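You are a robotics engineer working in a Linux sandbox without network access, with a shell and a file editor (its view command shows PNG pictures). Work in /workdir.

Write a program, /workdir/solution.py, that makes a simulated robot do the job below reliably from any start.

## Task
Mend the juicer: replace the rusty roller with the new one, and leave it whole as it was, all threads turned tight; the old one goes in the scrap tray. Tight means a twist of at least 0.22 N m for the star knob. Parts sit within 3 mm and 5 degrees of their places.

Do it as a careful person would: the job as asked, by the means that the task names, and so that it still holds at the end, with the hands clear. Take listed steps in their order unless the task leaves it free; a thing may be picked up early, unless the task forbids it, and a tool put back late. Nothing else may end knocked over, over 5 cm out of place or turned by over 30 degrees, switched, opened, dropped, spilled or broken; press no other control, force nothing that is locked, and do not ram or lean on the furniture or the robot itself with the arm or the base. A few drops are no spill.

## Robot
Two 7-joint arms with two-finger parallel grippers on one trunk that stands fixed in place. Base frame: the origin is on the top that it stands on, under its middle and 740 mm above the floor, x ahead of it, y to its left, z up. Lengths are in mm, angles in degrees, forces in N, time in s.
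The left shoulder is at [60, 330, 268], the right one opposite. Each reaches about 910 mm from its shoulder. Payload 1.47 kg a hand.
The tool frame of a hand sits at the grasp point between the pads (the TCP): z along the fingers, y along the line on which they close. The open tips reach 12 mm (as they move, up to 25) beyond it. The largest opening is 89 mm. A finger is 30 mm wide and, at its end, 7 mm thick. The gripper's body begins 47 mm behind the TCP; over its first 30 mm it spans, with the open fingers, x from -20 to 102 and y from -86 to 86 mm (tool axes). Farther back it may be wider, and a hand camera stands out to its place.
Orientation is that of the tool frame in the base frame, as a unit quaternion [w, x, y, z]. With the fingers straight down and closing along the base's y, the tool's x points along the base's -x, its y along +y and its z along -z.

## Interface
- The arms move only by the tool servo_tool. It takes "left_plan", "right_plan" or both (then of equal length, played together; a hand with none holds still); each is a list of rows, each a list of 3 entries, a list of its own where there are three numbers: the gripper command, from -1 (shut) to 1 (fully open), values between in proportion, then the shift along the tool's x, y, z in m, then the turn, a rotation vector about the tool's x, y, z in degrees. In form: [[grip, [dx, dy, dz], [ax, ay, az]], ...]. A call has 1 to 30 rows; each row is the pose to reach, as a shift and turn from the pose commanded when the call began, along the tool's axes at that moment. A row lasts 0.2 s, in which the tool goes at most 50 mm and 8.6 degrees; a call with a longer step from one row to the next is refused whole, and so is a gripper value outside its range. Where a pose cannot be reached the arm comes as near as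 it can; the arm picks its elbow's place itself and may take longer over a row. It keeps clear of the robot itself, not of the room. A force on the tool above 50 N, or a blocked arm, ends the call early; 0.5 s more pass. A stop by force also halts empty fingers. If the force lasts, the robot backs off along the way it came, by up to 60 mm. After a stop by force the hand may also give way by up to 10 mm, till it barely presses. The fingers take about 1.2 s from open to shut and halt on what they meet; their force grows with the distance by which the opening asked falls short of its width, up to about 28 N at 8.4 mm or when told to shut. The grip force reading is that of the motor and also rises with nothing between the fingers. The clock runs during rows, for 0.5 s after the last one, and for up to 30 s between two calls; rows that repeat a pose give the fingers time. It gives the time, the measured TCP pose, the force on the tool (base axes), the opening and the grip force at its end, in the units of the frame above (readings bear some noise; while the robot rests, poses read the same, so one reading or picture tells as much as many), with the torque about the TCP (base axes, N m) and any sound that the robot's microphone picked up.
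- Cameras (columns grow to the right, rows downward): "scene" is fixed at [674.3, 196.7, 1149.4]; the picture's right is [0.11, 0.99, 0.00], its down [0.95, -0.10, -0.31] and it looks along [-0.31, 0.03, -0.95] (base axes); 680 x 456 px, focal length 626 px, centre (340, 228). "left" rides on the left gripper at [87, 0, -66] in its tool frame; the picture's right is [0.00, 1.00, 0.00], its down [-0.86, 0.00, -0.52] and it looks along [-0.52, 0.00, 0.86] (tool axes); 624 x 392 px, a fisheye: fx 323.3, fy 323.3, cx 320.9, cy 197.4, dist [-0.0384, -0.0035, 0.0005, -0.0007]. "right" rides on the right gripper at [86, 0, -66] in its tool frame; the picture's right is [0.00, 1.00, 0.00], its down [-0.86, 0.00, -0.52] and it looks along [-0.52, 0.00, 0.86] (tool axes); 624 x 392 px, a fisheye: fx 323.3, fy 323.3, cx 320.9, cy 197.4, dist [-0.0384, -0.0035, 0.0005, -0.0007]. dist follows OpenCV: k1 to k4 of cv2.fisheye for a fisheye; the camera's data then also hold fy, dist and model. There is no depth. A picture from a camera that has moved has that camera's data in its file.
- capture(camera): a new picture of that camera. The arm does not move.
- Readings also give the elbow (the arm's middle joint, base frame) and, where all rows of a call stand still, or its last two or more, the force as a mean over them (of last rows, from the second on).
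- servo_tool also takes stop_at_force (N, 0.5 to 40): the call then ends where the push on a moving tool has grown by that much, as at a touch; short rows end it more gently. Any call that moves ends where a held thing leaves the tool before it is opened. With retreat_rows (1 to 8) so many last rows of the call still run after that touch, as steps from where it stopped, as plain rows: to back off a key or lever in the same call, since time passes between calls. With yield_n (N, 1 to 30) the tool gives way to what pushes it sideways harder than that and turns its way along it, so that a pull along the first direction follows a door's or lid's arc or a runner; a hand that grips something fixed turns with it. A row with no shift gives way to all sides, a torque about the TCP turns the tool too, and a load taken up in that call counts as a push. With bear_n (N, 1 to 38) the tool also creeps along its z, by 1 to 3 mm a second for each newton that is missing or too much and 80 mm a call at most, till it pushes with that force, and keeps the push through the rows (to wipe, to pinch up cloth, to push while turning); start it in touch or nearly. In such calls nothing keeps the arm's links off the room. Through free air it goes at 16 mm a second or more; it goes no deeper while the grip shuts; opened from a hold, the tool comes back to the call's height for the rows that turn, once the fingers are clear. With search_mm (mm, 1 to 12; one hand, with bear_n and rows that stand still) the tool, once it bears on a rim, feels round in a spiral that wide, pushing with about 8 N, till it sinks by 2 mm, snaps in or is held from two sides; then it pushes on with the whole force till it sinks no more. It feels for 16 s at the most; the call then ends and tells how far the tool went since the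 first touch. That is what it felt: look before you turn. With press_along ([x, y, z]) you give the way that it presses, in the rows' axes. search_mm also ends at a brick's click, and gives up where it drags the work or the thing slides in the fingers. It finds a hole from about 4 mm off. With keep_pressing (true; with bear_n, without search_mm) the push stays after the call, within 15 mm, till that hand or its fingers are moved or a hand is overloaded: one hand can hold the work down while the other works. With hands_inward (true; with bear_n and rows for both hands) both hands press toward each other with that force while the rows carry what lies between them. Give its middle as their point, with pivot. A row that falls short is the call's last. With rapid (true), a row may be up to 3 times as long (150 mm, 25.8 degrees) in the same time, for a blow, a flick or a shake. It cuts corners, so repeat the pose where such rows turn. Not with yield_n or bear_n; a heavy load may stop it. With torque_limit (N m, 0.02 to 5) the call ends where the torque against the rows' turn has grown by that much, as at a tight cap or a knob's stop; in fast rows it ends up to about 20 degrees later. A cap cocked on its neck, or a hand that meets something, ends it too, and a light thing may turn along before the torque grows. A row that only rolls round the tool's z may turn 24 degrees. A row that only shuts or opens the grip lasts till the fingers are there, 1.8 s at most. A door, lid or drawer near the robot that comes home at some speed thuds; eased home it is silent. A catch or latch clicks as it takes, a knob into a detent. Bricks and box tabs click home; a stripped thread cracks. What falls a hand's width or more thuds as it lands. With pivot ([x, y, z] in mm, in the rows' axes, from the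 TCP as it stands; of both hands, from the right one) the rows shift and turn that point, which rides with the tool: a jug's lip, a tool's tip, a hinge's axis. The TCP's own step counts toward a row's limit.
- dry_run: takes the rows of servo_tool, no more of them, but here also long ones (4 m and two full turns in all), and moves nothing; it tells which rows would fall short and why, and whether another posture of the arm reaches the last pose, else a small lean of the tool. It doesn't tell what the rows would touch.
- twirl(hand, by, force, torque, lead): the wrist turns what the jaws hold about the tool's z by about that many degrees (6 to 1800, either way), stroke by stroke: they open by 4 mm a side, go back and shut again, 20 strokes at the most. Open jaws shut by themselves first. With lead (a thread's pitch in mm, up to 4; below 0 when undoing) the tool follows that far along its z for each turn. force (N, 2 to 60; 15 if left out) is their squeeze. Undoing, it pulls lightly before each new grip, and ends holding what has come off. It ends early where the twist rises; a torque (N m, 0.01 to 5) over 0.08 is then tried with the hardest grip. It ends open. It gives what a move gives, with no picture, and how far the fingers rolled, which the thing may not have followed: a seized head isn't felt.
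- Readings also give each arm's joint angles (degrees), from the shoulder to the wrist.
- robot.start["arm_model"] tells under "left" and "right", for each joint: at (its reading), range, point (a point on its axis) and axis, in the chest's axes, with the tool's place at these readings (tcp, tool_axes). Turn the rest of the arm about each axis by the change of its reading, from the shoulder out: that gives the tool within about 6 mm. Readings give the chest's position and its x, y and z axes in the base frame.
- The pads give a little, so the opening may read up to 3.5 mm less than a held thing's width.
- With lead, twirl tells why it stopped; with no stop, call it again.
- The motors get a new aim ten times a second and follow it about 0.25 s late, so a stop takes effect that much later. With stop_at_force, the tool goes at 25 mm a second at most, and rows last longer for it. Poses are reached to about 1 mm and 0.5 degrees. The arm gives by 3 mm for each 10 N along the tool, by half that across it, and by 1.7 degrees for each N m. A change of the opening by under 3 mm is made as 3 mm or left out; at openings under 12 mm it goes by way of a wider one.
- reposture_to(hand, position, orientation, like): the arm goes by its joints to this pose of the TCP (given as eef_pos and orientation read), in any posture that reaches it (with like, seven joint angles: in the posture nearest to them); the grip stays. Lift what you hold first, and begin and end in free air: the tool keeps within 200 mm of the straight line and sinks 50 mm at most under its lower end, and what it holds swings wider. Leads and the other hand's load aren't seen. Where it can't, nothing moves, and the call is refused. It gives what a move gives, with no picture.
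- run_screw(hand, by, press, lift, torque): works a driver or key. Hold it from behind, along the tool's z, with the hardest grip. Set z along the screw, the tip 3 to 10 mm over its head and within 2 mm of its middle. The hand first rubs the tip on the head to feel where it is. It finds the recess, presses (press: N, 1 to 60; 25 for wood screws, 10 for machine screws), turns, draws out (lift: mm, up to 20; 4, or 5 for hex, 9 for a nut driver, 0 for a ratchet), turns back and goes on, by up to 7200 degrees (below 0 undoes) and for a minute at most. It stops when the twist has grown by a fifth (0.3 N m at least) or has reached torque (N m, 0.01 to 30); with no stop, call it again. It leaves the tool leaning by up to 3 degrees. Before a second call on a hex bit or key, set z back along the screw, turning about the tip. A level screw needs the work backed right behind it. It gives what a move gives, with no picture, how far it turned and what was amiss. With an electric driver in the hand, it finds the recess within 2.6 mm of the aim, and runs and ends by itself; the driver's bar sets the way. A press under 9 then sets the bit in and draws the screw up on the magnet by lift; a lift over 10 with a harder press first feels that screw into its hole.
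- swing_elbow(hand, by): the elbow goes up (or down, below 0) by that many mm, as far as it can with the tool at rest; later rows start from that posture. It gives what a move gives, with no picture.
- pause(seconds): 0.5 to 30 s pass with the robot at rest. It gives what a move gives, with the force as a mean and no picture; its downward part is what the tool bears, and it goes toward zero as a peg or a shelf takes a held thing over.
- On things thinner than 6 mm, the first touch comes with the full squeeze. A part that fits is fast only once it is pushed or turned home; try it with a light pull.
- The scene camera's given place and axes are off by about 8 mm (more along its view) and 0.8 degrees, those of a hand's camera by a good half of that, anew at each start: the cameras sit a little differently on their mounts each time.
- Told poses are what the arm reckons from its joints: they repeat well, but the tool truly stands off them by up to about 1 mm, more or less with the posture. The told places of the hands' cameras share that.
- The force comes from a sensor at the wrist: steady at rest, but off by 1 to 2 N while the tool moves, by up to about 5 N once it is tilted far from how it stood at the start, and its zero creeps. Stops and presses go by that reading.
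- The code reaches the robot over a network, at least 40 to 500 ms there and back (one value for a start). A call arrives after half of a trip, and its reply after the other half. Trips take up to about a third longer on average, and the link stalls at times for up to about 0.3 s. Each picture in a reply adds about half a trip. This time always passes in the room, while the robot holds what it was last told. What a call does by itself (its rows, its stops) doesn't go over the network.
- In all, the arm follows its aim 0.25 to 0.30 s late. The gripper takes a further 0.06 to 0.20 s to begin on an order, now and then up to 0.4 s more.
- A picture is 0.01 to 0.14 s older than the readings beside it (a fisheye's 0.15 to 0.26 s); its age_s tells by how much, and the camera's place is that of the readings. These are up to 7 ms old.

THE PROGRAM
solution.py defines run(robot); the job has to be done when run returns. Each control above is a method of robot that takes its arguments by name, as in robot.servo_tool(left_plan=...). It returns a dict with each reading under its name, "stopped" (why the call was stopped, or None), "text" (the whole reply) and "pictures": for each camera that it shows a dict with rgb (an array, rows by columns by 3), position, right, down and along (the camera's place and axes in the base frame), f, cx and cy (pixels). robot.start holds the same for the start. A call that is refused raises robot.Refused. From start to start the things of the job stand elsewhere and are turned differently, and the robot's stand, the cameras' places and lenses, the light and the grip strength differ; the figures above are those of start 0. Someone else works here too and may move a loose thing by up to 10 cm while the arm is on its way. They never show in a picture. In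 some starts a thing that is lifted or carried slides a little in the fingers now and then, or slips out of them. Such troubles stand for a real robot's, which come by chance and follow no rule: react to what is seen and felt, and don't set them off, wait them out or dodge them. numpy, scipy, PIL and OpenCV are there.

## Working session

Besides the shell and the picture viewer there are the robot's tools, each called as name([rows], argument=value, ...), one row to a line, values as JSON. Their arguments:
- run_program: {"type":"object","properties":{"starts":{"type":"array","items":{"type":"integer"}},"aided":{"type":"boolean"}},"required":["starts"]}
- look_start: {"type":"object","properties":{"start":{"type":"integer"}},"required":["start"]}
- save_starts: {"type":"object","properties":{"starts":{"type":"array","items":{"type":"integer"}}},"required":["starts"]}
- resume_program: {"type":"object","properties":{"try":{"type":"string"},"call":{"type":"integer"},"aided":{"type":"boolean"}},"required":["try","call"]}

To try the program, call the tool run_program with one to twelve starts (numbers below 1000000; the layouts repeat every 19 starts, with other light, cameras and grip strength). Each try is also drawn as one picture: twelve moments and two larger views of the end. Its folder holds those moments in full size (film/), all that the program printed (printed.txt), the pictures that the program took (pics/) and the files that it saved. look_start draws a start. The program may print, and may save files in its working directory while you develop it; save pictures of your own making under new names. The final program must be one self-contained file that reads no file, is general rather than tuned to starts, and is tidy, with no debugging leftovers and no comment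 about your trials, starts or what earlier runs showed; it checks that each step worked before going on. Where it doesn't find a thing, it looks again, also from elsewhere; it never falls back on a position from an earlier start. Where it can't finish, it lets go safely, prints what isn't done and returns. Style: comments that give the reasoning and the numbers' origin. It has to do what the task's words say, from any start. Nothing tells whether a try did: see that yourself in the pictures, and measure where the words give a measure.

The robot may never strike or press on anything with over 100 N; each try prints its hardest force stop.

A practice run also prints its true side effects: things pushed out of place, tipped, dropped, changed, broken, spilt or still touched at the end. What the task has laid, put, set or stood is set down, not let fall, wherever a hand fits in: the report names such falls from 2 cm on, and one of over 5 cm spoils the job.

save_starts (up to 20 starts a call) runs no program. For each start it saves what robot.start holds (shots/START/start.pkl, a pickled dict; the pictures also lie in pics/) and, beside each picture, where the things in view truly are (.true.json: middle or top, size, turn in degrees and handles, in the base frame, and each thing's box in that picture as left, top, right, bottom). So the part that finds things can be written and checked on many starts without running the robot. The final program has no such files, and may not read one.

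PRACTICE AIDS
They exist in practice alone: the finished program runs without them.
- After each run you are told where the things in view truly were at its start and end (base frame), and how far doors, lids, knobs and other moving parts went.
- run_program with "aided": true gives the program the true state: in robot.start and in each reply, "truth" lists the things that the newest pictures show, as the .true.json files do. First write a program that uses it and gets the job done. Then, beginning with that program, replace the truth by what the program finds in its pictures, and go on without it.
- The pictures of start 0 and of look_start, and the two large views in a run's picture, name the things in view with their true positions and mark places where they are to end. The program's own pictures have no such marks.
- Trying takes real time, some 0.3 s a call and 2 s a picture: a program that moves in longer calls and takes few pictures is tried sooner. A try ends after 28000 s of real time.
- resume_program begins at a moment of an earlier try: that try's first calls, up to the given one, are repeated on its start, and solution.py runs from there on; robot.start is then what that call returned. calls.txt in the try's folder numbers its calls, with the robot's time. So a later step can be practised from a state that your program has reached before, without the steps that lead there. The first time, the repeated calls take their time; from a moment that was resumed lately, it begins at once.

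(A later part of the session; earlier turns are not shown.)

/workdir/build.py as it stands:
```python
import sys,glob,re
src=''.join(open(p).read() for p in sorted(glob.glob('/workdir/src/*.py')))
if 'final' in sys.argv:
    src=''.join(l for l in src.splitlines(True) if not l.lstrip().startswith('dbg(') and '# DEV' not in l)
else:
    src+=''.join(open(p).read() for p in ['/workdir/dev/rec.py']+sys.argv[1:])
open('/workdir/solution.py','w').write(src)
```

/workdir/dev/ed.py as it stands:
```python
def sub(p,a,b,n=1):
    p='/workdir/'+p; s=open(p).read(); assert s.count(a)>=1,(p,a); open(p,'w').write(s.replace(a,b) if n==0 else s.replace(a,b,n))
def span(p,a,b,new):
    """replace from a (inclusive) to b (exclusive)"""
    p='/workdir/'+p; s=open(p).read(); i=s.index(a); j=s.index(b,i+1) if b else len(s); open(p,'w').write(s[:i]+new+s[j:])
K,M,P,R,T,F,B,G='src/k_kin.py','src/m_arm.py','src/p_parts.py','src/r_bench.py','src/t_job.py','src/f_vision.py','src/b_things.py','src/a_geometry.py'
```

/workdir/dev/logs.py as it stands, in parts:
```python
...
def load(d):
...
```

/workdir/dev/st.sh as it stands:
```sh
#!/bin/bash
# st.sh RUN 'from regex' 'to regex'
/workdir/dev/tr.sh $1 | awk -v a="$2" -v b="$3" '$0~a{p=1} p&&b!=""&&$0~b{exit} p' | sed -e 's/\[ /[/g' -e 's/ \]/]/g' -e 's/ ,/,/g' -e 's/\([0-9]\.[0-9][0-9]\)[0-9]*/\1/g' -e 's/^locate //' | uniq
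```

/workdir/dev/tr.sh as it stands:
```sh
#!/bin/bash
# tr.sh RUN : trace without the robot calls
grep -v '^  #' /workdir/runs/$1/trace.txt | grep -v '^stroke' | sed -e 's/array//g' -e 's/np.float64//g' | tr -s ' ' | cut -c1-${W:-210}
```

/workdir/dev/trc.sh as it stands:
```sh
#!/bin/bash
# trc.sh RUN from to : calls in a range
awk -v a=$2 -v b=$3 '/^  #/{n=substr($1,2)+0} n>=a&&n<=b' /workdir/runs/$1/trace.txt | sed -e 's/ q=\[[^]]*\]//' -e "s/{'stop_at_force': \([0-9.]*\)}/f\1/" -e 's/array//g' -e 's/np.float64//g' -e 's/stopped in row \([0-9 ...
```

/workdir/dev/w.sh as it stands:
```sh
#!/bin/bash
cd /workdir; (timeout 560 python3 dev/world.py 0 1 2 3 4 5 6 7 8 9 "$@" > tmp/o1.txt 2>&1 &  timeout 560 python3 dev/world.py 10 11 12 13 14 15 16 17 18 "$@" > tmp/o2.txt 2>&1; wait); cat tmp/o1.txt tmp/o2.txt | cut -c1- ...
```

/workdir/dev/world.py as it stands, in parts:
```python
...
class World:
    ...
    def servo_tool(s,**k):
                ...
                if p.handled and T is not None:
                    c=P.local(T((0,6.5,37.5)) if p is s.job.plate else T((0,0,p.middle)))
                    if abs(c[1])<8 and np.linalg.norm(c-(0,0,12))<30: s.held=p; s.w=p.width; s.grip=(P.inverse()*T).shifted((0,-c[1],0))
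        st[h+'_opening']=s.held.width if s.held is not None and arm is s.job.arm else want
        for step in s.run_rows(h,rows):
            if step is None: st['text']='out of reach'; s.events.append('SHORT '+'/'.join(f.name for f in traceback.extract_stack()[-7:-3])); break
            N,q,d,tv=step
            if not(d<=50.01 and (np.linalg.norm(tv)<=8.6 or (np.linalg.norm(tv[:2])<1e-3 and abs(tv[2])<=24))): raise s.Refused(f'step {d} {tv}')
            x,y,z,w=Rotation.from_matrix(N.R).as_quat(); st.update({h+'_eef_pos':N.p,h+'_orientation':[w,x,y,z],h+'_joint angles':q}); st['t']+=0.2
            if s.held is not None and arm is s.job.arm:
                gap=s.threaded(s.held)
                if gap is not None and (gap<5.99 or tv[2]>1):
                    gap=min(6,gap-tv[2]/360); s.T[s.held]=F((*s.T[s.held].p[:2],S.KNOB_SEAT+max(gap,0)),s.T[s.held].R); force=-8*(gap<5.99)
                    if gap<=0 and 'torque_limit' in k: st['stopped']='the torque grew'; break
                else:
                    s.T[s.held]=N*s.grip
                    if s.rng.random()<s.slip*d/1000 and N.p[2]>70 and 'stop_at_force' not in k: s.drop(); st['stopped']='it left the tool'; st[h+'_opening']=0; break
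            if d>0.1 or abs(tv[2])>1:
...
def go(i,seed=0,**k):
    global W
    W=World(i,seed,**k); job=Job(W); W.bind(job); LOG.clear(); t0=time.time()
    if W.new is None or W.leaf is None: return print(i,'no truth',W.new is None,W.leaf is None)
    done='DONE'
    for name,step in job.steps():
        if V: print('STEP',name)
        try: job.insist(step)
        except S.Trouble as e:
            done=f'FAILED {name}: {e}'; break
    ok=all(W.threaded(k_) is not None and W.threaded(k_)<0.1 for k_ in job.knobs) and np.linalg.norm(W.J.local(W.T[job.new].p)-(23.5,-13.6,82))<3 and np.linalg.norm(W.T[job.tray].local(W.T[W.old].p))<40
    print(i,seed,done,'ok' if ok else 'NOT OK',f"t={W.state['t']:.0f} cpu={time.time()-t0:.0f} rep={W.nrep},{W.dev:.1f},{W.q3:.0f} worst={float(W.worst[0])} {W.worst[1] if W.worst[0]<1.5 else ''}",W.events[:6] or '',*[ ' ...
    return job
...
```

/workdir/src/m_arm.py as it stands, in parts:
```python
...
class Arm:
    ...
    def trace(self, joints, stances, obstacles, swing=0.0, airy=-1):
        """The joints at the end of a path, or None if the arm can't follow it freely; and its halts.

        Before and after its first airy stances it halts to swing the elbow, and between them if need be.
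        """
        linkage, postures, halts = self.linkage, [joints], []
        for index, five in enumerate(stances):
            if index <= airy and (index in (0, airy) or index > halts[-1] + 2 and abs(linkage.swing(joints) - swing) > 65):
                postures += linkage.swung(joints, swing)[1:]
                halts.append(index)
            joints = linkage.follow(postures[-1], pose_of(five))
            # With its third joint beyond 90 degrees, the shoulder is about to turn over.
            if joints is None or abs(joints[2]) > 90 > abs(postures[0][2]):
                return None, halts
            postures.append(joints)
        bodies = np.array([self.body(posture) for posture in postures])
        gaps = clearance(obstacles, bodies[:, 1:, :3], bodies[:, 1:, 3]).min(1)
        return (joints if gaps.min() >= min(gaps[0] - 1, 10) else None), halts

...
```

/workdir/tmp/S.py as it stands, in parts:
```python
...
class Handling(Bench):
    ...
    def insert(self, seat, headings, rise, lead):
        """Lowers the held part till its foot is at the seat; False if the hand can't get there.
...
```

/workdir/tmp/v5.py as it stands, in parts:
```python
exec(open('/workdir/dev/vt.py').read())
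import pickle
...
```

```bash
cd /workdir; cat > tmp/e.py <<'EOF'
import sys; sys.path.insert(0,'/workdir/dev')
from ed import *
sub(M,'''            # With its third joint beyond 90 degrees, the shoulder is about to turn over.
            if joints is None or abs(joints[2]) > 90 > abs(postures[0][2]):
''','''            # The shoulder is about to turn over when the third joint passes 90 degrees, the wrist when it straightens.
            if joints is None or abs(joints[2]) > 90 > abs(postures[0][2]) or joints[5] < min(15, postures[0][5] - 5):
''')
sub('dev/world.py',"st['t']+=0.2\n","st['t']+=0.2; s.q6=min(getattr(s,'q6',99),q[5]); s.q5=max(getattr(s,'q5',0),abs(q[4]))\n")
sub('dev/world.py',"{W.q3:.0f} worst","{W.q3:.0f} q5={W.q5:.0f} q6={W.q6:.0f} worst")
EOF
python3 tmp/e.py; dev/w.sh | cut -c1-170;  python3 - <<'EOF'
import pickle
for i in range(19):
    s=pickle.load(open(f'/workdir/shots/{i}/start.pkl','rb')); print(i,[round(x) for x in s['left_joint angles']],[round(x) for x in s['right_joint angles']])
print(s['arm_model']['left']['range'])
EOF
```

```text
0 0 DONE ok t=879 cpu=15 rep=79,2.0,55 q5=46 q6=24 worst=3.5  
1 0 DONE ok t=816 cpu=18 rep=52,1.7,29 q5=35 q6=23 worst=3.6  
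2 0 DONE ok t=758 cpu=10 rep=35,2.9,33 q5=31 q6=26 worst=1.7  
3 0 DONE ok t=802 cpu=10 rep=56,1.5,33 q5=33 q6=23 worst=3.3  
4 0 DONE ok t=777 cpu=10 rep=51,1.9,32 q5=38 q6=24 worst=3.7  
5 0 DONE ok t=786 cpu=10 rep=54,2.0,32 q5=61 q6=24 worst=2.8  
6 0 DONE ok t=768 cpu=10 rep=48,1.6,31 q5=31 q6=22 worst=3.9  
7 0 DONE ok t=895 cpu=26 rep=71,2.0,65 q5=57 q6=22 worst=3.9  
8 0 DONE ok t=800 cpu=11 rep=49,2.2,33 q5=94 q6=24 worst=3.7  
9 0 DONE ok t=804 cpu=11 rep=50,2.4,31 q5=51 q6=26 worst=3.1  
10 0 DONE ok t=774 cpu=10 rep=50,2.0,31 q5=35 q6=23 worst=3.7  
11 0 DONE ok t=787 cpu=10 rep=58,1.5,32 q5=38 q6=23 worst=3.1  
12 0 DONE ok t=752 cpu=10 rep=36,2.0,32 q5=31 q6=27 worst=4.0  
13 0 DONE ok t=753 cpu=10 rep=37,2.1,34 q5=33 q6=26 worst=3.7  
14 0 DONE ok t=772 cpu=10 rep=46,2.3,31 q5=36 q6=23 worst=4.0  
15 0 DONE ok t=773 cpu=10 rep=46,1.7,30 q5=35 q6=26 worst=4.0  
16 0 DONE ok t=773 cpu=10 rep=49,1.6,32 q5=36 q6=25 worst=4.0  
17 0 DONE ok t=812 cpu=15 rep=50,2.0,32 q5=67 q6=26 worst=4.0  
18 0 DONE ok t=807 cpu=11 rep=50,2.0,32 q5=34 q6=22 worst=4.0  
0 [-47, -36, 19, 127, 11, 87, 148] [-67, 50, 108, 89, -48, 104, -146]
1 [-54, -39, 21, 121, 13, 96, 144] [39, 6, 10, 78, -1, 96, -132]
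2 [-74, -24, 41, 98, 16, 100, 147] [41, 0, 4, 86, 0, 94, -135]
3 [-56, -44, 17, 115, 12, 108, 141] [50, -3, 4, 87, 0, 96, -126]
4 [43, 4, 6, 97, 0, 79, -131] [-56, -17, 30, 108, 9, 87, 153]
5 [44, -3, 10, 90, 0, 93, -125] [-56, -33, 18, 110, 10, 101, 142]
6 [31, 10, 11, 85, -2, 84, -138] [-58, -32, 18, 123, 9, 88, 138]
7 [-54, -47, 22, 126, 16, 98, 144] [29, 10, 12, 86, -2, 85, -139]
8 [34, 1, 13, 94, 0, 85, -133] [-55, -39, 24, 121, 15, 95, 145]
9 [46, -7, 8, 100, 1, 87, -127] [-58, -28, 20, 121, 9, 86, 139]
10 [45, -6, 8, 97, 1, 89, -127] [-65, -21, 29, 112, 10, 86, 142]
11 [48, -4, 4, 86, 0, 98, -127] [-55, -36, 19, 116, 11, 99, 143]
12 [-58, -17, 28, 112, 8, 83, 148] [47, 8, 4, 88, -1, 84, -129]
13 [-60, -33, 29, 114, 16, 96, 146] [48, -5, 5, 88, 0, 97, -127]
14 [32, 10, 9, 82, -2, 88, -139] [-55, -28, 29, 115, 13, 90, 151]
15 [-51, -30, 16, 123, 8, 86, 142] [51, -1, 4, 84, 0, 97, -125]
16 [-53, -42, 20, 125, 13, 95, 143] [43, 2, 4, 91, 0, 86, -132]
17 [-54, -41, 23, 126, 15, 93, 145] [39, -1, 6, 92, 0, 88, -135]
18 [-58, -20, 28, 104, 10, 95, 149] [50, -3, 4, 84, 0, 99, -126]
[[-175.0, 175.0], [-116.0, 118.0], [-175.0, 175.0], [-3.0, 181.0], [-175.0, 175.0], [-95.0, 178.0], [-175.0, 175.0]]
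```

```bash
cd /workdir; python3 build.py
```

```text
(no output)
```

run_program(starts=[0,1,2,4,7,8,10,11], aided=true)

```text
start 0: the program ran to its end; ended at 1101 s after 555 calls; force stops 0; side effects: none; picture: runs/020_start0/film.png
truly, at the start (base frame, mm): roller middle [354.0, 250.0, 82.0], turned 45.0 degrees; roller middle [591.0, 459.0, 62.0], turned 37.0 degrees; roller middle [341.0, 295.0, 82.0], turned 45.0 degrees; green cheek plate middle [356.0, 280.0, 145.0], turned 45.0 degrees; star knob middle [301.0, 216.0, 145.0], turned 45.0 degrees; star knob middle [420.0, 335.0, 145.0], turned 45.0 degrees; rusty roller middle [387.0, 283.0, 82.0], turned 45.0 degrees; cane scrap top [163.0, 106.0, 4.0], turned 45.0 degrees; leaflet middle [232.0, 577.0, 133.0], turned 35.0 degrees
truly, at the end (base frame, mm): roller middle [354.0, 250.0, 82.0], turned 45.0 degrees; roller middle [387.0, 283.0, 82.0], turned 38.0 degrees; roller middle [342.0, 295.0, 82.0], turned 45.0 degrees; green cheek plate middle [356.0, 280.0, 145.0], turned 45.0 degrees; star knob middle [301.0, 216.0, 145.0], turned 48.0 degrees; star knob middle [420.0, 335.0, 145.0], turned -113.0 degrees; rusty roller middle [155.0, 101.0, 26.0], turned 135.0 degrees; cane scrap top [163.0, 106.0, 4.0], turned 45.0 degrees; scrap tray middle [163.0, 106.0, 18.0], turned 45.0 degrees
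The juicer is mended, and the rusty roller is in the scrap tray.

start 1: the program ran to its end; ended at 1059 s after 447 calls; force stops 0; side effects: none; picture: runs/020_start1/film.png
truly, at the start (base frame, mm): roller middle [247.0, 281.0, 82.0], turned -135.0 degrees; roller middle [-17.0, 216.0, 62.0], turned -91.0 degrees; roller middle [259.0, 235.0, 82.0], turned -135.0 degrees; green cheek plate middle [245.0, 250.0, 145.0], turned -135.0 degrees; star knob middle [300.0, 314.0, 145.0], turned -135.0 degrees; star knob middle [181.0, 195.0, 145.0], turned -135.0 degrees; rusty roller middle [214.0, 248.0, 82.0], turned -135.0 degrees; cane scrap top [438.0, 424.0, 4.0], turned -135.0 degrees; leaflet middle [492.0, 93.0, 133.0], turned -140.0 degrees; scrap tray middle [438.0, 424.0, 18.0], turned -135.0 degrees
truly, at the end (base frame, mm): roller middle [247.0, 281.0, 82.0], turned -135.0 degrees; roller middle [213.0, 248.0, 82.0], turned 48.0 degrees; roller middle [259.0, 236.0, 82.0], turned -135.0 degrees; green cheek plate middle [245.0, 250.0, 145.0], turned -135.0 degrees; star knob middle [300.0, 314.0, 145.0], turned 22.0 degrees; star knob middle [181.0, 195.0, 145.0], turned 60.0 degrees; rusty roller middle [434.0, 425.0, 26.0], turned 135.0 degrees; cane scrap top [438.0, 424.0, 4.0], turned -135.0 degrees; scrap tray middle [438.0, 424.0, 18.0], turned -135.0 degrees; leaflet middle [492.0, 93.0, 133.0], turned -140.0 degrees
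The juicer is mended, and the rusty roller is in the scrap tray.

start 2: the program ran to its end; ended at 559 s after 282 calls; force stops 0; side effects: none; picture: runs/020_start2/film.png
truly, at the start (base frame, mm): roller middle [318.0, 281.0, 82.0], turned -135.0 degrees; roller middle [105.0, 10.0, 62.0], turned 22.0 degrees; roller middle [330.0, 236.0, 82.0], turned -135.0 degrees; green cheek plate middle [316.0, 250.0, 145.0], turned -135.0 degrees; star knob middle [370.0, 314.0, 145.0], turned -135.0 degrees; star knob middle [252.0, 195.0, 145.0], turned -135.0 degrees; rusty roller middle [285.0, 248.0, 82.0], turned -135.0 degrees; cane scrap top [509.0, 424.0, 4.0], turned -135.0 degrees; leaflet middle [540.0, 47.0, 133.0], turned -132.0 degrees; scrap tray middle [509.0, 424.0, 18.0], turned -135.0 degrees
truly, at the end (base frame, mm): roller middle [318.0, 281.0, 82.0], turned -135.0 degrees; roller middle [285.0, 248.0, 82.0], turned -166.0 degrees; roller middle [330.0, 236.0, 82.0], turned -135.0 degrees; green cheek plate middle [316.0, 250.0, 145.0], turned -135.0 degrees; star knob middle [354.0, 112.0, 17.0], turned -173.0 degrees; star knob middle [453.0, 198.0, 14.0], turned 110.0 degrees; rusty roller middle [510.0, 429.0, 26.0], turned 135.0 degrees; cane scrap top [509.0, 424.0, 4.0], turned -135.0 degrees; scrap tray middle [509.0, 424.0, 18.0], turned -135.0 degrees; leaflet middle [540.0, 47.0, 133.0], turned -132.0 degrees
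Stopped, because the star knob is out of reach. Not done: tightening the first star knob; tightening the second star knob; seeing that the rusty roller is still in the tray.

start 4: the program ran to its end; ended at 918 s after 417 calls; force stops 0; side effects: none; picture: runs/020_start4/film.png
truly, at the start (base frame, mm): roller middle [285.0, -318.0, 82.0], turned -45.0 degrees; roller middle [478.0, -310.0, 62.0], turned -65.0 degrees; roller middle [330.0, -306.0, 82.0], turned -45.0 degrees; green cheek plate middle [316.0, -321.0, 145.0], turned -45.0 degrees; star knob middle [252.0, -266.0, 145.0], turned -45.0 degrees; star knob middle [370.0, -385.0, 145.0], turned -45.0 degrees; rusty roller middle [318.0, -352.0, 82.0], turned -45.0 degrees; cane scrap top [141.0, -127.0, 4.0], turned -45.0 degrees; leaflet middle [625.0, -125.0, 133.0], turned -54.0 degrees; scrap tray middle [141.0, -127.0, 18.0], turned -45.0 degrees
truly, at the end (base frame, mm): roller middle [285.0, -318.0, 82.0], turned -45.0 degrees; roller middle [319.0, -351.0, 82.0], turned -140.0 degrees; roller middle [330.0, -306.0, 82.0], turned -45.0 degrees; green cheek plate middle [316.0, -321.0, 145.0], turned -45.0 degrees; star knob middle [252.0, -266.0, 145.0], turned 179.0 degrees; star knob middle [370.0, -385.0, 145.0], turned 167.0 degrees; rusty roller middle [136.0, -125.0, 26.0], turned 45.0 degrees; cane scrap top [142.0, -128.0, 4.0], turned -45.0 degrees; scrap tray middle [142.0, -128.0, 18.0], turned -45.0 degrees
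The juicer is mended, and the rusty roller is in the scrap tray.

start 7: the program ran to its end; ended at 1090 s after 484 calls; force stops 0; side effects: none; picture: runs/020_start7/film.png
truly, at the start (base frame, mm): roller middle [247.0, 281.0, 82.0], turned -135.0 degrees; roller middle [184.0, 5.0, 22.0], turned -139.0 degrees; roller middle [259.0, 235.0, 82.0], turned -135.0 degrees; green cheek plate middle [245.0, 250.0, 145.0], turned -135.0 degrees; star knob middle [300.0, 314.0, 145.0], turned -135.0 degrees; star knob middle [181.0, 195.0, 145.0], turned -135.0 degrees; rusty roller middle [214.0, 248.0, 82.0], turned -135.0 degrees; cane scrap top [438.0, 424.0, 4.0], turned -135.0 degrees; leaflet middle [448.0, 19.0, 133.0], turned -143.0 degrees; scrap tray middle [438.0, 424.0, 18.0], turned -135.0 degrees
truly, at the end (base frame, mm): roller middle [247.0, 281.0, 82.0], turned -135.0 degrees; roller middle [214.0, 247.0, 82.0], turned -64.0 degrees; roller middle [259.0, 236.0, 82.0], turned -135.0 degrees; green cheek plate middle [245.0, 250.0, 145.0], turned -135.0 degrees; star knob middle [300.0, 314.0, 145.0], turned 83.0 degrees; star knob middle [181.0, 195.0, 145.0], turned 77.0 degrees; rusty roller middle [434.0, 424.0, 26.0], turned 135.0 degrees; cane scrap top [438.0, 424.0, 4.0], turned -135.0 degrees; scrap tray middle [438.0, 424.0, 18.0], turned -135.0 degrees; leaflet middle [448.0, 19.0, 133.0], turned -143.0 degrees
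The juicer is mended, and the rusty roller is in the scrap tray.

start 8: the program ran to its end; ended at 991 s after 481 calls; force stops 0; side effects: none; picture: runs/020_start8/film.png
truly, at the start (base frame, mm): roller middle [285.0, -318.0, 82.0], turned -45.0 degrees; roller middle [567.0, -385.0, 22.0], turned 135.0 degrees; roller middle [330.0, -306.0, 82.0], turned -45.0 degrees; green cheek plate middle [316.0, -321.0, 145.0], turned -45.0 degrees; star knob middle [252.0, -266.0, 145.0], turned -45.0 degrees; star knob middle [370.0, -385.0, 145.0], turned -45.0 degrees; rusty roller middle [318.0, -352.0, 82.0], turned -45.0 degrees; cane scrap top [141.0, -127.0, 4.0], turned -45.0 degrees; leaflet middle [532.0, -162.0, 133.0], turned -28.0 degrees; scrap tray middle [141.0, -127.0, 18.0], turned -45.0 degrees
truly, at the end (base frame, mm): roller middle [284.0, -318.0, 82.0], turned -45.0 degrees; roller middle [318.0, -351.0, 82.0], turned 26.0 degrees; roller middle [330.0, -306.0, 82.0], turned -45.0 degrees; green cheek plate middle [316.0, -321.0, 145.0], turned -45.0 degrees; star knob middle [252.0, -266.0, 145.0], turned 177.0 degrees; star knob middle [370.0, -385.0, 145.0], turned 158.0 degrees; rusty roller middle [138.0, -122.0, 26.0], turned 45.0 degrees; cane scrap top [142.0, -127.0, 4.0], turned -45.0 degrees; scrap tray middle [142.0, -127.0, 18.0], turned -45.0 degrees; leaflet middle [532.0, -162.0, 133.0], turned -28.0 degrees
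The juicer is mended, and the rusty roller is in the scrap tray.

start 10: the program ran to its end; ended at 885 s after 401 calls; force stops 0; side effects: none; picture: runs/020_start10/film.png
truly, at the start (base frame, mm): roller middle [285.0, -318.0, 82.0], turned -45.0 degrees; roller middle [505.0, -612.0, 62.0], turned 166.0 degrees; roller middle [330.0, -306.0, 82.0], turned -45.0 degrees; green cheek plate middle [316.0, -321.0, 145.0], turned -45.0 degrees; star knob middle [252.0, -266.0, 145.0], turned -45.0 degrees; star knob middle [370.0, -385.0, 145.0], turned -45.0 degrees; rusty roller middle [318.0, -352.0, 82.0], turned -45.0 degrees; cane scrap top [141.0, -127.0, 4.0], turned -45.0 degrees; leaflet middle [492.0, -91.0, 133.0], turned -41.0 degrees; scrap tray middle [141.0, -127.0, 18.0], turned -45.0 degrees
truly, at the end (base frame, mm): roller middle [284.0, -318.0, 82.0], turned -45.0 degrees; roller middle [318.0, -351.0, 82.0], turned 123.0 degrees; roller middle [330.0, -306.0, 82.0], turned -45.0 degrees; green cheek plate middle [316.0, -321.0, 145.0], turned -45.0 degrees; star knob middle [252.0, -266.0, 145.0], turned 177.0 degrees; star knob middle [370.0, -385.0, 145.0], turned 165.0 degrees; rusty roller middle [136.0, -123.0, 26.0], turned 45.0 degrees; cane scrap top [142.0, -128.0, 4.0], turned -45.0 degrees; scrap tray middle [142.0, -128.0, 18.0], turned -45.0 degrees; leaflet middle [492.0, -91.0, 133.0], turned -41.0 degrees
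The juicer is mended, and the rusty roller is in the scrap tray.

start 11: the program ran to its end; ended at 980 s after 426 calls; force stops 0; side effects: none; picture: runs/020_start11/film.png
truly, at the start (base frame, mm): roller middle [285.0, -318.0, 82.0], turned -45.0 degrees; roller middle [309.0, -538.0, 62.0], turned -86.0 degrees; roller middle [330.0, -306.0, 82.0], turned -45.0 degrees; green cheek plate middle [316.0, -321.0, 145.0], turned -45.0 degrees; star knob middle [252.0, -266.0, 145.0], turned -45.0 degrees; star knob middle [370.0, -385.0, 145.0], turned -45.0 degrees; rusty roller middle [318.0, -352.0, 82.0], turned -45.0 degrees; cane scrap top [141.0, -127.0, 4.0], turned -45.0 degrees; leaflet middle [424.0, -68.0, 133.0], turned -62.0 degrees
truly, at the end (base frame, mm): roller middle [285.0, -318.0, 82.0], turned -45.0 degrees; roller middle [318.0, -352.0, 82.0], turned -122.0 degrees; roller middle [330.0, -306.0, 82.0], turned -45.0 degrees; green cheek plate middle [316.0, -321.0, 145.0], turned -45.0 degrees; star knob middle [252.0, -266.0, 145.0], turned 179.0 degrees; star knob middle [370.0, -385.0, 145.0], turned 88.0 degrees; rusty roller middle [135.0, -124.0, 26.0], turned 46.0 degrees; cane scrap top [142.0, -128.0, 4.0], turned -45.0 degrees; scrap tray middle [142.0, -128.0, 18.0], turned -45.0 degrees; leaflet middle [424.0, -68.0, 133.0], turned -62.0 degrees
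The juicer is mended, and the rusty roller is in the scrap tray.
```

```bash
cd /workdir; W=190 dev/st.sh 020_start2 'STEP tightening the first' '' | head -40; for s in 0 1 4 7 8 10 11; do echo == $s; grep -h TROUBLE runs/020_start$s/trace.txt | cut -c1-200; done
```

```text
STEP tightening the first star knob
star knob 1 2 [0.69, 0.69] (([40.81, 140.03, 0.]), ([0., 0., 1.]), 138.7) 0.4 err [-0.8 -0.5 0.] star k tilt 0
star knob 1 3 [0.69, 0.68, 0.09] (([40.56, 139.95, 0.]), ([0., 0., 1.]), 138.8) 0.3 err [-0.7 -0.2 0.] star k tilt 0
grip star knob [0.01 -0.04 30.] [0. 0. -1.]
 held err [0.97 0.06 0.] tilt 0 slant -0.0
TROUBLE the thing slipped out of the fingers ['<lambda>', 'screw_on', 'put_on', 'insert', 'go_above', 'travel', 'move', 'play', 'call']
star knob 2 44 [0.67, 0.66, 0.47, 0.47, 0.46] (([-249.33, 99.33, 27.57]), ([-0.04, -0.94, 0.34]), -40.1) None err [39.7 -53.9 14.3] scrap tilt 0
star knob 3 65 [0.33, 0.3, 0.26, 0.24, 0.18] (([-254.74, 93.47, 6.17]), ([0.02, -0.99, -0.12]), 3.2) 22.8 err [38.4 -46. -13.5] scrap tilt 0
TROUBLE the star knob is out of reach ['<lambda>', 'screw_on', 'put_on', 'stand_up', 'take']
GAVE UP the star knob is out of reach
== 0
TROUBLE a move through free air ended early (stopped in row 4 (right hand): the arm was blocked (upper arm on something outside); the commanded pose is now the measured one) ['survey', 'park_idle', 't
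TROUBLE something caught on the way up ['scrap', 'lay_in_tray', 'let_go', 'lift']
TROUBLE the thing slipped out of the fingers ['refit_plate', 'insert', 'go_above', 'travel', 'move', 'play', 'call']
== 1
== 4
TROUBLE something caught on the way up ['scrap', 'lay_in_tray', 'let_go', 'lift']
== 7
== 8
TROUBLE something caught on the way up ['scrap', 'lay_in_tray', 'let_go', 'lift']
TROUBLE the thing slipped out of the fingers ['fit_new_roller', 'pick_up', 'lift', 'feel', 'play', 'call']
== 10
== 11
TROUBLE something caught on the way up ['scrap', 'lay_in_tray', 'let_go', 'lift']
```

View /workdir/runs/020_start2/film.png

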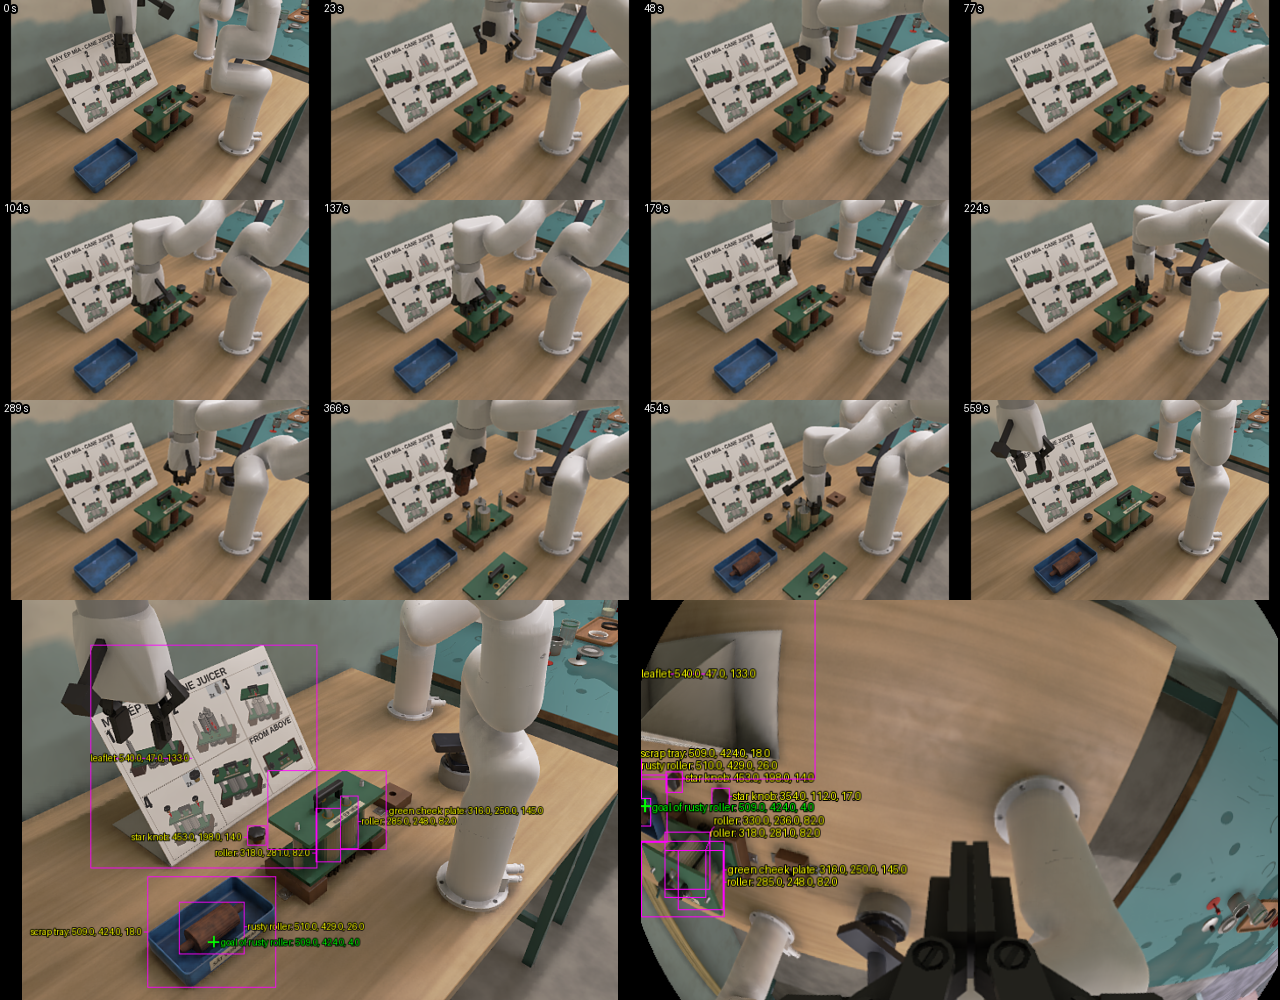

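```bash
cd /workdir; grep -n "TROUBLE" runs/020_start0/trace.txt | cut -c1-60; head -16 runs/020_start0/trace.txt | cut -c1-330; echo; for s in 0 4 8 11; do n=$(grep -B1 "something caught" runs/020_start$s/trace.txt | head -1 | sed 's/^  #\([0-9]*\).*/\1/'); echo "== $s $n"; W=200 dev/trc.sh 020_start$s $((n-3)) $((n+1)); done
```

```text
37:TROUBLE a move through free air ended early (stopped in r
284:TROUBLE something caught on the way up ['scrap', 'lay_in
350:TROUBLE the thing slipped out of the fingers ['refit_pla
STEP finding the juicer and its parts
  #2  t=4.8 survey/park_idle/travel/move r n=5  p=[ 480.8 -247.5  390.4] h=179.9 ti=-0.0 F=[ 0.1 -0.1 -0.5] T=[0.02 0.01 0.  ] op=0.0 gf=18.1 q=[ -69   45  118   96  -41  105 -134]
  #4  t=6.8 survey/park_idle/travel/move r n=5  p=[ 454.1 -246.8  392.3] h=156.7 ti=-0.2 F=[ 0.3 -0.1  0.1] T=[0.01 0.05 0.  ] op=0.0 gf=17.9 q=[ -78   43  123  101  -36  103 -112]
  #6  t=8.8 survey/park_idle/travel/move r n=5  p=[ 427.7 -247.3  394.1] h=133.3 ti=-0.4 F=[ 0.3  0.  -0.1] T=[-0.01  0.04 -0.01] op=0.0 gf=18.4 q=[-86  41 129 106 -32 101 -89]
  #8  t=10.8 survey/park_idle/travel/move r n=5  p=[ 401.4 -248.   395.1] h=110.0 ti=-0.1 F=[ 0.2  0.2 -0.3] T=[-0.03  0.03 -0.01] op=0.0 gf=17.6 q=[-95  40 135 110 -27 100 -67]
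  #9 reposture_to t=11.9 survey/park_idle/travel/swing_elbow r n=0 {'position': [401.35617277817386, -247.9462078640284, 395.2833715167274], 'orientation': [0.00027265082470740213, 0.5740267740792443, 0.8188361928066361, -0.0006911234604453677], 'like': [-89.90550750268994, 43.83322259531447, 133.96523413968563, 109.569865466919
  #10 reposture_to t=12.9 survey/park_idle/travel/swing_elbow r n=0 {'position': [401.35617277817386, -247.9462078640284, 395.2833715167274], 'orientation': [0.00027265082470740213, 0.5740267740792443, 0.8188361928066361, -0.0006911234604453677], 'like': [-85.84077888165685, 46.74547375097162, 133.2330320689741, 109.178364249348
  #12  t=14.9 survey/park_idle/travel/move r n=5  p=[ 375.4 -248.1  397.1] h=86.5 ti=-0.1 F=[0.  0.  0.1] T=[-0.01  0.    0.  ] op=0.0 gf=17.4 q=[-94  46 139 113 -29 103 -39]
  #13 reposture_to t=16.0 survey/park_idle/travel/swing_elbow r n=0 {'position': [375.1329977485196, -248.1559117538126, 397.13668108987696], 'orientation': [0.0006905180259273826, 0.7280211109124145, 0.6855543337081446, -0.0002019522008760224], 'like': [-88.32542372520865, 49.273039773715375, 137.74168834097955, 112.51442639671
  #14 reposture_to t=17.1 survey/park_idle/travel/swing_elbow r n=0 {'position': [375.1329977485196, -248.1559117538126, 397.13668108987696], 'orientation': [0.0006905180259273826, 0.7280211109124145, 0.6855543337081446, -0.0002019522008760224], 'like': [-83.82299215433588, 52.349419475805384, 137.12856159145463, 112.05945662060
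  #15 reposture_to t=18.1 survey/park_idle/travel/swing_elbow r n=0 {'position': [375.1329977485196, -248.1559117538126, 397.13668108987696], 'orientation': [0.0006905180259273826, 0.7280211109124145, 0.6855543337081446, -0.0002019522008760224], 'like': [-80.18508592548316, 54.96839908377782, 136.8996034157066, 111.6598349906164
  #17  t=20.1 survey/park_idle/travel/move r n=5  p=[ 348.2 -248.5  398.6] h=63.4 ti=-0.1 F=[ 0.  -0.1 -0.3] T=[ 0.01 -0.01  0.  ] op=0.0 gf=18.0 q=[-88  53 142 115 -32 108  -8]
  #18 reposture_to t=21.2 survey/park_idle/travel/swing_elbow r n=0 {'position': [348.3098227188653, -248.5156156435968, 398.73999066302645], 'orientation': [0.0011160215976003295, 0.8509880364774016, 0.5251838540426651, -0.00018900006037375882], 'like': [-82.99185063845924, 56.602082660160995, 140.9821312055763, 114.90969982253
  #19 reposture_to t=22.2 survey/park_idle/travel/swing_elbow r n=0 {'position': [348.3098227188653, -248.5156156435968, 398.73999066302645], 'orientation': [0.0011160215976003295, 0.8509880364774016, 0.5251838540426651, -0.00018900006037375882], 'like': [-78.64815598922559, 59.471986006534095, 140.78131141988683, 114.4305394553
  #20 reposture_to t=23.3 survey/park_idle/travel/swing_elbow r n=0 {'position': [348.3098227188653, -248.5156156435968, 398.73999066302645], 'orientation': [0.0011160215976003295, 0.8509880364774016, 0.5251838540426651, -0.00018900006037375882], 'like': [-74.93676806342853, 61.996482313976344, 140.8523847389442, 113.99435361368
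  #22  t=25.3 survey/park_idle/travel/move r n=5  p=[ 321.7 -248.4  400.9] h=40.2 ti=0.1 F=[ 0.4  0.  -0.3] T=[0.01 0.06 0.  ] op=0.0 gf=18.2 q=[-84  59 145 117 -32 112  22]

== 0 272
 #269 t=510.6 scrap/lay_in_tray l n=20 f20 p=[143.9 90.5 53.9] h=44.8 ti=18.3 F=[-2.3 -2.1 3.7] T=[ 0.33 -0.13 0.08] op=43.2 gf=26.8
 #270 t=512.2 scrap/lay_in_tray l n=4 f20 p=[142.3 88.5 45.3] h=45.0 ti=18.4 F=[-1.2 0.2 12.9] T=[ 0.44 -0.21 0.05] op=43.2 gf=26.4
swung [-1.2 0.2 12.9] [-0.77 -2.62 5.99]
 #271 t=514.2 scrap/lay_in_tray/let_go/grip l n=1 p=[141.9 88.9 45.1] h=44.8 ti=18.3 F=[-0.15 -1.4 -0.4 ] T=[ 0.17 -0.01 0.05] op=56.8 gf=0.0
 #272 t=518.6 lay_in_tray/let_go/lift/feel l n=18 f18.0 p=[143. 91.3 119.4] h=44.9 ti=18.0 F=[-0.24 -1.03 -0.19] T=[ 0.15 -0.11 0.01] op=56.8 gf=0.1
TROUBLE something caught on the way up ['scrap', 'lay_in_tray', 'let_go', 'lift']
 #273 t=523.4 recover/feel l n=20 f25.0 p=[143.1 91.3 219.7] h=44.8 ti=17.9 F=[ 0.2 -1.1 0. ] T=[0.15 0.02 0.04] op=56.8 gf=0.0
== 4 202
 #199 t=440.7 scrap/lay_in_tray r n=20 f20 p=[ 123. -111.7 51.3] h=-44.9 ti=18.4 F=[-1.6 2. 3.6] T=[-0.15 -0.21 0.04] op=43.1 gf=26.3
 #200 t=442.1 scrap/lay_in_tray r n=3 f20 p=[ 122.4 -111.1 45.2] h=-45.0 ti=18.4 F=[-0.5 -2.4 14.1] T=[-0.2 -0.21 -0.13] op=43.1 gf=26.5
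swung [-0.5 -2.4 14.1] [-0.92 1.4 5.89]
 #201 t=444.4 scrap/lay_in_tray/let_go/grip r n=1 p=[ 122.6 -111.9 45.1] h=-45.0 ti=18.3 F=[-0.34 -0.05 -0.33] T=[ 0.01 -0.03 0.01] op=56.8 gf=0.1
 #202 t=448.8 lay_in_tray/let_go/lift/feel r n=18 f18.0 p=[ 123.9 -112.9 119.1] h=-44.9 ti=17.9 F=[-0.17 -0.09 0.15] T=[ 0.02 -0.01 0.01] op=56.8 gf=0.1
TROUBLE something caught on the way up ['scrap', 'lay_in_tray', 'let_go', 'lift']
 #203 t=453.5 recover/feel r n=20 f25.0 p=[ 123.9 -113.7 219. ] h=-44.9 ti=17.9 F=[-0.2 -0.2 -0.2] T=[ 0.03 -0.02 0.01] op=56.8 gf=0.1
== 8 208
 #205 t=424.4 scrap/lay_in_tray r n=20 f20 p=[ 124.6 -109.2 50.8] h=-45.0 ti=18.4 F=[-2.5 1.3 3. ] T=[-0.17 -0.23 0.02] op=43.2 gf=26.6
 #206 t=425.7 scrap/lay_in_tray r n=3 f20 p=[ 123.9 -107.9 45.4] h=-45.0 ti=18.4 F=[-1.9 -1.1 13.3] T=[-0.23 -0.05 -0.1 ] op=43.2 gf=26.9
swung [-1.9 -1.1 13.3] [-0.24 1.63 6.09]
 #207 t=427.5 scrap/lay_in_tray/let_go/grip r n=1 p=[ 124.1 -107.9 45.4] h=-45.0 ti=18.3 F=[-0.43 -0.38 0.01] T=[ 0.01 -0.05 0.02] op=56.9 gf=0.0
 #208 t=431.8 lay_in_tray/let_go/lift/feel r n=18 f18.0 p=[ 124.2 -109.8 119.3] h=-45.0 ti=18.3 F=[-0.41 -0.28 0.16] T=[ 0.01 -0.05 0.02] op=56.9 gf=0.1
TROUBLE something caught on the way up ['scrap', 'lay_in_tray', 'let_go', 'lift']
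 #209 t=436.5 recover/feel r n=20 f25.0 p=[ 125.3 -110.2 219.7] h=-45.0 ti=18.3 F=[-0.4 -0.2 0. ] T=[ 0.05 -0.06 0.03] op=56.9 gf=0.0
== 11 199
 #196 t=450.8 scrap/lay_in_tray r n=20 f20 p=[ 122.4 -111.6 51.4] h=-43.4 ti=18.4 F=[-1.8 2.3 4.3] T=[-0.26 -0.14 -0.04] op=43.2 gf=26.9
 #197 t=452.2 scrap/lay_in_tray r n=3 f20 p=[ 121.9 -110.8 45.4] h=-43.5 ti=18.3 F=[-2.6 -2.8 14.6] T=[-0.17 0.07 0.03] op=43.2 gf=26.7
swung [-2.6 -2.8 14.6] [-0.61 1.12 6.09]
 #198 t=454.1 scrap/lay_in_tray/let_go/grip r n=1 p=[ 122. -110.8 45.4] h=-43.6 ti=18.2 F=[ 0.29 0.03 -0.09] T=[-0.07 0.02 -0.02] op=56.8 gf=0.0
 #199 t=458.5 lay_in_tray/let_go/lift/feel r n=18 f18.0 p=[ 122.9 -112.2 119.3] h=-43.6 ti=18.2 F=[0.3 0.34 0.46] T=[ 0. 0.05 -0.02] op=56.8 gf=0.0
TROUBLE something caught on the way up ['scrap', 'lay_in_tray', 'let_go', 'lift']
 #200 t=463.3 recover/feel r n=20 f25.0 p=[ 122.6 -112.6 219.4] h=-43.5 ti=17.7 F=[0.3 0.6 0.4] T=[-0.05 0.05 -0.02] op=56.8 gf=0.1
```

```bash
cd /workdir; cat dev/logs.py | head -30; python3 - <<'EOF'
import pickle
def load(r):
    f=open(f'/workdir/runs/{r}/log.pkl','rb'); out=[]
    while True:
        try: out.append(pickle.load(f))
        except EOFError: return out
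L=load('020_start0')
for i in (270,271,272,273,274):
    n,k,r,_=L[i]; print(i,n,k['left_plan'][-1],len(k['left_plan'])); print('   ',r['text'][:420].replace('\n',' | ')); print(r['left_joint angles'])
EOF
sed -n 30,42p runs/020_start0/trace.txt | sed -e "s/{'position.*}//" | cut -c1-260
```

```text
import pickle,cv2,numpy as np,sys,glob
def load(d):
    out=[]; f=open(glob.glob(f'/workdir/runs/{d}/log.pkl')[0],'rb')
    while True:
        try: e=pickle.load(f)
        except (EOFError,pickle.UnpicklingError): break
        for p in (e[2].get('pictures') or {}).values():
            p['rgb']=cv2.imdecode(np.frombuffer(p.pop('png'),np.uint8),1)
        out.append(e)
    return out
def shots(d):
    """(call number, tag, camera, picture, last readings, truth)"""
    L=load(d); last=L[0][2]; out=[]
    for n,(name,k,rep,tag) in enumerate(L):
        if 'left_eef_pos' in rep and name!='dry_run': last=rep
        if name=='capture': out.append((n,tag,k['camera'],rep['pictures'][k['camera']],last,rep.get('truth')))
    return L[0][2],out
def sheet(ims,out,cols=3,k=1.0):
    r=[]
    for t,im in ims:
        im=cv2.resize(im[:,:,::-1].copy(),(int(624*k),int(392*k)),interpolation=cv2.INTER_CUBIC if k>1 else cv2.INTER_AREA)
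        cv2.putText(im,t,(8,20),0,0.6,(0,255,255),2); r.append(im)
    while len(r)%cols: r.append(np.zeros_like(r[0]))
    cv2.imwrite(out,np.vstack([np.hstack(r[i:i+cols]) for i in range(0,len(r),cols)]))
if __name__=='__main__':
    d=sys.argv[1]; sel=sys.argv[4:]
    _,S=shots(d)
    if len(sel)==1 and '-' in sel[0]: a,b=map(int,sel[0].split('-')); sel=[str(i) for i in range(a,b+1)]
    sheet([(f'{n} {tag}',p['rgb']) for n,tag,c,p,_,_ in S if not sel or str(n) in sel or tag in sel],'/workdir/tmp/a.png',int(sys.argv[2]),float(sys.argv[3]))
270 servo_tool [-1.0, [-0.005325047206626228, -2.6599213459563857e-18, 0.010607769306619155], [0.0, 0.0, 0.0]] 4
    t: 512.2 | left_eef_pos: [142.3, 88.5, 45.3] | left_orientation: [-0.06, 0.912, 0.378, 0.148] | left_ft_force: [-1.2, 0.2, 12.9] | left_wrist_torque: [0.44, -0.21, 0.05] | left_opening: 43.2 | left_grasp_force: 26.4 | left_joint angles: [89.1, -10.6, -9.1, 162.6, -25.7, 41.6, 146.6] | left_elbow: [67.8, 332.9, 566.1] | right_eef_pos: [378.1, -415.2, 329.9] | right_orientation: [-0.001, 0.924, -0.382, -0.002] | right_ft_force: [0.5, 0.2, -
[89.1, -10.6, -9.1, 162.6, -25.7, 41.6, 146.6]
271 servo_tool [0.2808988764044944, [0.0, 0.0, 0.0], [0.0, 0.0, 0.0]] 1
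    t: 514.2 | left_eef_pos: [141.9, 88.9, 45.1] | left_orientation: [-0.058, 0.913, 0.377, 0.148] | left_ft_force: [-0.1, -1.3, 0.5] | left_mean force: [-0.15, -1.4, -0.4] | left_wrist_torque: [0.17, -0.01, 0.05] | left_opening: 56.8 | left_grasp_force: 0.0 | left_joint angles: [89.0, -10.8, -8.9, 162.7, -25.7, 41.5, 146.6] | left_elbow: [67.9, 334.0, 566.0] | right_eef_pos: [378.1, -415.2, 329.9] | right_orientation: [-0.001, 0.924, -0.382,
[89.0, -10.8, -8.9, 162.7, -25.7, 41.5, 146.6]
272 servo_tool [0.2808988764044944, [0.025221630744741687, 0.00019581415253186574, -0.07591989857338832], [0.13308957094277374, 5.135158265649811e-05, 0.04421424560684421]] 18
    t: 518.6 | left_eef_pos: [143.0, 91.3, 119.4] | left_orientation: [-0.061, 0.913, 0.377, 0.144] | left_ft_force: [-0.7, -0.9, -0.5] | left_mean force: [-0.24, -1.03, -0.19] | left_wrist_torque: [0.15, -0.11, 0.01] | left_opening: 56.8 | left_grasp_force: 0.1 | left_joint angles: [88.9, -25.5, -7.1, 159.4, -20.1, 58.9, 140.1] | left_elbow: [64.9, 408.9, 555.2] | right_eef_pos: [378.1, -415.2, 329.9] | right_orientation: [-0.001, 0.924, -0.
[88.9, -25.5, -7.1, 159.4, -20.1, 58.9, 140.1]
273 servo_tool [0.2808988764044944, [0.030889012203108513, -0.00028095645174998075, -0.09510935804950234], [-0.15310419696050856, 6.643599999784927e-05, -0.04972430513715719]] 20
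    t: 523.4 | left_eef_pos: [143.1, 91.3, 219.7] | left_orientation: [-0.059, 0.913, 0.376, 0.144] | left_ft_force: [0.2, -1.1, 0.0] | left_wrist_torque: [0.15, 0.02, 0.04] | left_opening: 56.8 | left_grasp_force: 0.0 | left_joint angles: [90.6, -35.2, -6.1, 148.7, -17.2, 78.9, 136.0] | left_elbow: [67.1, 455.9, 538.2] | right_eef_pos: [378.1, -415.2, 329.9] | right_orientation: [-0.001, 0.924, -0.382, -0.002] | right_ft_force: [0.4, 0.2, -0
[90.6, -35.2, -6.1, 148.7, -17.2, 78.9, 136.0]
274 servo_tool [0.2808988764044944, [0.010811235539912114, 0.0, -0.03328839416524236], [0.0, 0.0, 0.0]] 9
    t: 525.9 | left_eef_pos: [143.0, 91.6, 254.5] | left_orientation: [-0.059, 0.913, 0.376, 0.144] | left_ft_force: [0.0, -0.9, -0.4] | left_mean force: [0.08, -1.19, -0.38] | left_wrist_torque: [0.13, -0.02, 0.03] | left_opening: 56.8 | left_grasp_force: 0.1 | left_joint angles: [91.4, -36.4, -6.0, 143.8, -16.9, 85.0, 135.1] | left_elbow: [69.0, 462.1, 535.1] | right_eef_pos: [378.1, -415.2, 329.9] | right_orientation: [-0.001, 0.924, -0.38
[91.4, -36.4, -6.0, 143.8, -16.9, 85.0, 135.1]
  #39  t=42.6 survey/park_idle/travel/move r n=5  p=[ 243.1 -249.8  405.3] h=-30.3 ti=0.0 F=[0.3 0.  0. ] T=[ 0.02  0.04 -0.01] op=0.0 gf=18.3 q=[-88  64 156 124 -24 116 100]
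  #40 reposture_to t=43.7 survey/park_idle/travel/swing_elbow r n=0  p=[ 243.2 -249.9  405.4] h=-30.2 ti=-0.0 F=[ 0.3  0.  -0.1] T=[0.   0.04 0.  ] op=0.0 gf=17.6 q=[-82  66 155 123 -26 118 105]
  #41 reposture_to t=44.8 survey/park_idle/travel/swing_elbow r n=0  p=[ 243.1 -249.9  405.3] h=-30.2 ti=0.0 F=[0.1 0.4 0. ] T=[-0.05  0.01  0.  ] op=0.0 gf=17.8 q=[-75  69 154 123 -28 121 110]
  #42 reposture_to t=45.9 survey/park_idle/travel/swing_elbow r n=0  p=[ 242.8 -249.9  405.3] h=-30.2 ti=-0.0 F=[-0.1  0.1 -0.2] T=[ 0.   -0.02  0.  ] op=0.0 gf=18.4 q=[-69  72 154 122 -30 124 115]
  #43 reposture_to t=46.9 survey/park_idle/travel/swing_elbow r n=0  p=[ 242.9 -250.   405.3] h=-30.2 ti=0.0 F=[ 0.2  0.2 -0.1] T=[-0.03  0.03  0.  ] op=0.0 gf=17.9 q=[-64  74 155 122 -31 126 119]
  #44 reposture_to t=48.1 survey/park_idle/travel/swing_elbow r n=0  p=[ 242.8 -249.8  405.2] h=-30.2 ti=0.0 F=[-0.1  0.   0.1] T=[ 0.   -0.02  0.  ] op=0.0 gf=17.6 q=[-66  73 154 122 -30 125 117]
  #46  t=50.8 survey/park_idle/travel/move r n=5  p=[ 258.  -290.7  370.1] h=-30.0 ti=0.2 F=[-0.2 -0.2 -0.4] T=[ 0.02 -0.02 -0.01] op=0.0 gf=17.8 q=[-70  82 153 128 -34 128 113] STOP stopped in row 4 (right hand): the arm was bl
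TROUBLE a move through free air ended early (stopped in row 4 (right hand): the arm was blocked (upper arm on something outside); the commanded pose is now the measured one) ['survey', 'park_idle', 'travel', 'move']
  #47  t=52.8 recover/feel r n=6 {'stop_at_force': 25.0} p=[ 258.4 -290.5  390.1] h=-30.0 ti=0.2 F=[ 0.03  0.13 -0.08] T=[-0.02  0.   -0.01] op=0.0 gf=18.0 q=[-70  79 154 124 -33 129 112]
  #49  t=55.8 recover/unwind/loosen/move r n=8  p=[ 248.2 -227.5  450.1] h=-14.0 ti=-43.8 F=[ 0.1 -0.8 -0.6] T=[ 0.08  0.07 -0.08] op=0.0 gf=17.4 q=[-55  77 135 104  -7 124 112]
  #51  t=57.9 recover/unwind/travel/move r n=5  p=[ 330.7 -182.2  449.7] h=-14.1 ti=-43.6 F=[ 0.1 -0.7 -0.7] T=[ 0.06  0.08 -0.06] op=0.0 gf=17.5 q=[-42  71 126  86 -15 128 105]
  #53  t=59.9 recover/unwind/travel/move r n=5  p=[ 358.3 -167.3  449.9] h=-3.4 ti=-33.1 F=[ 0.  -0.6 -0.4] T=[ 0.05  0.03 -0.03] op=0.0 gf=18.1 q=[-32  65 126  74 -26 137  93]
  #55  t=61.8 recover/unwind/travel/move r n=5  p=[ 358.3 -167.3  450.1] h=12.5 ti=-16.3 F=[ 0.3 -0.4  0. ] T=[0.04 0.03 0.  ] op=0.0 gf=17.7 q=[-30  64 135  81 -40 140  76]
```

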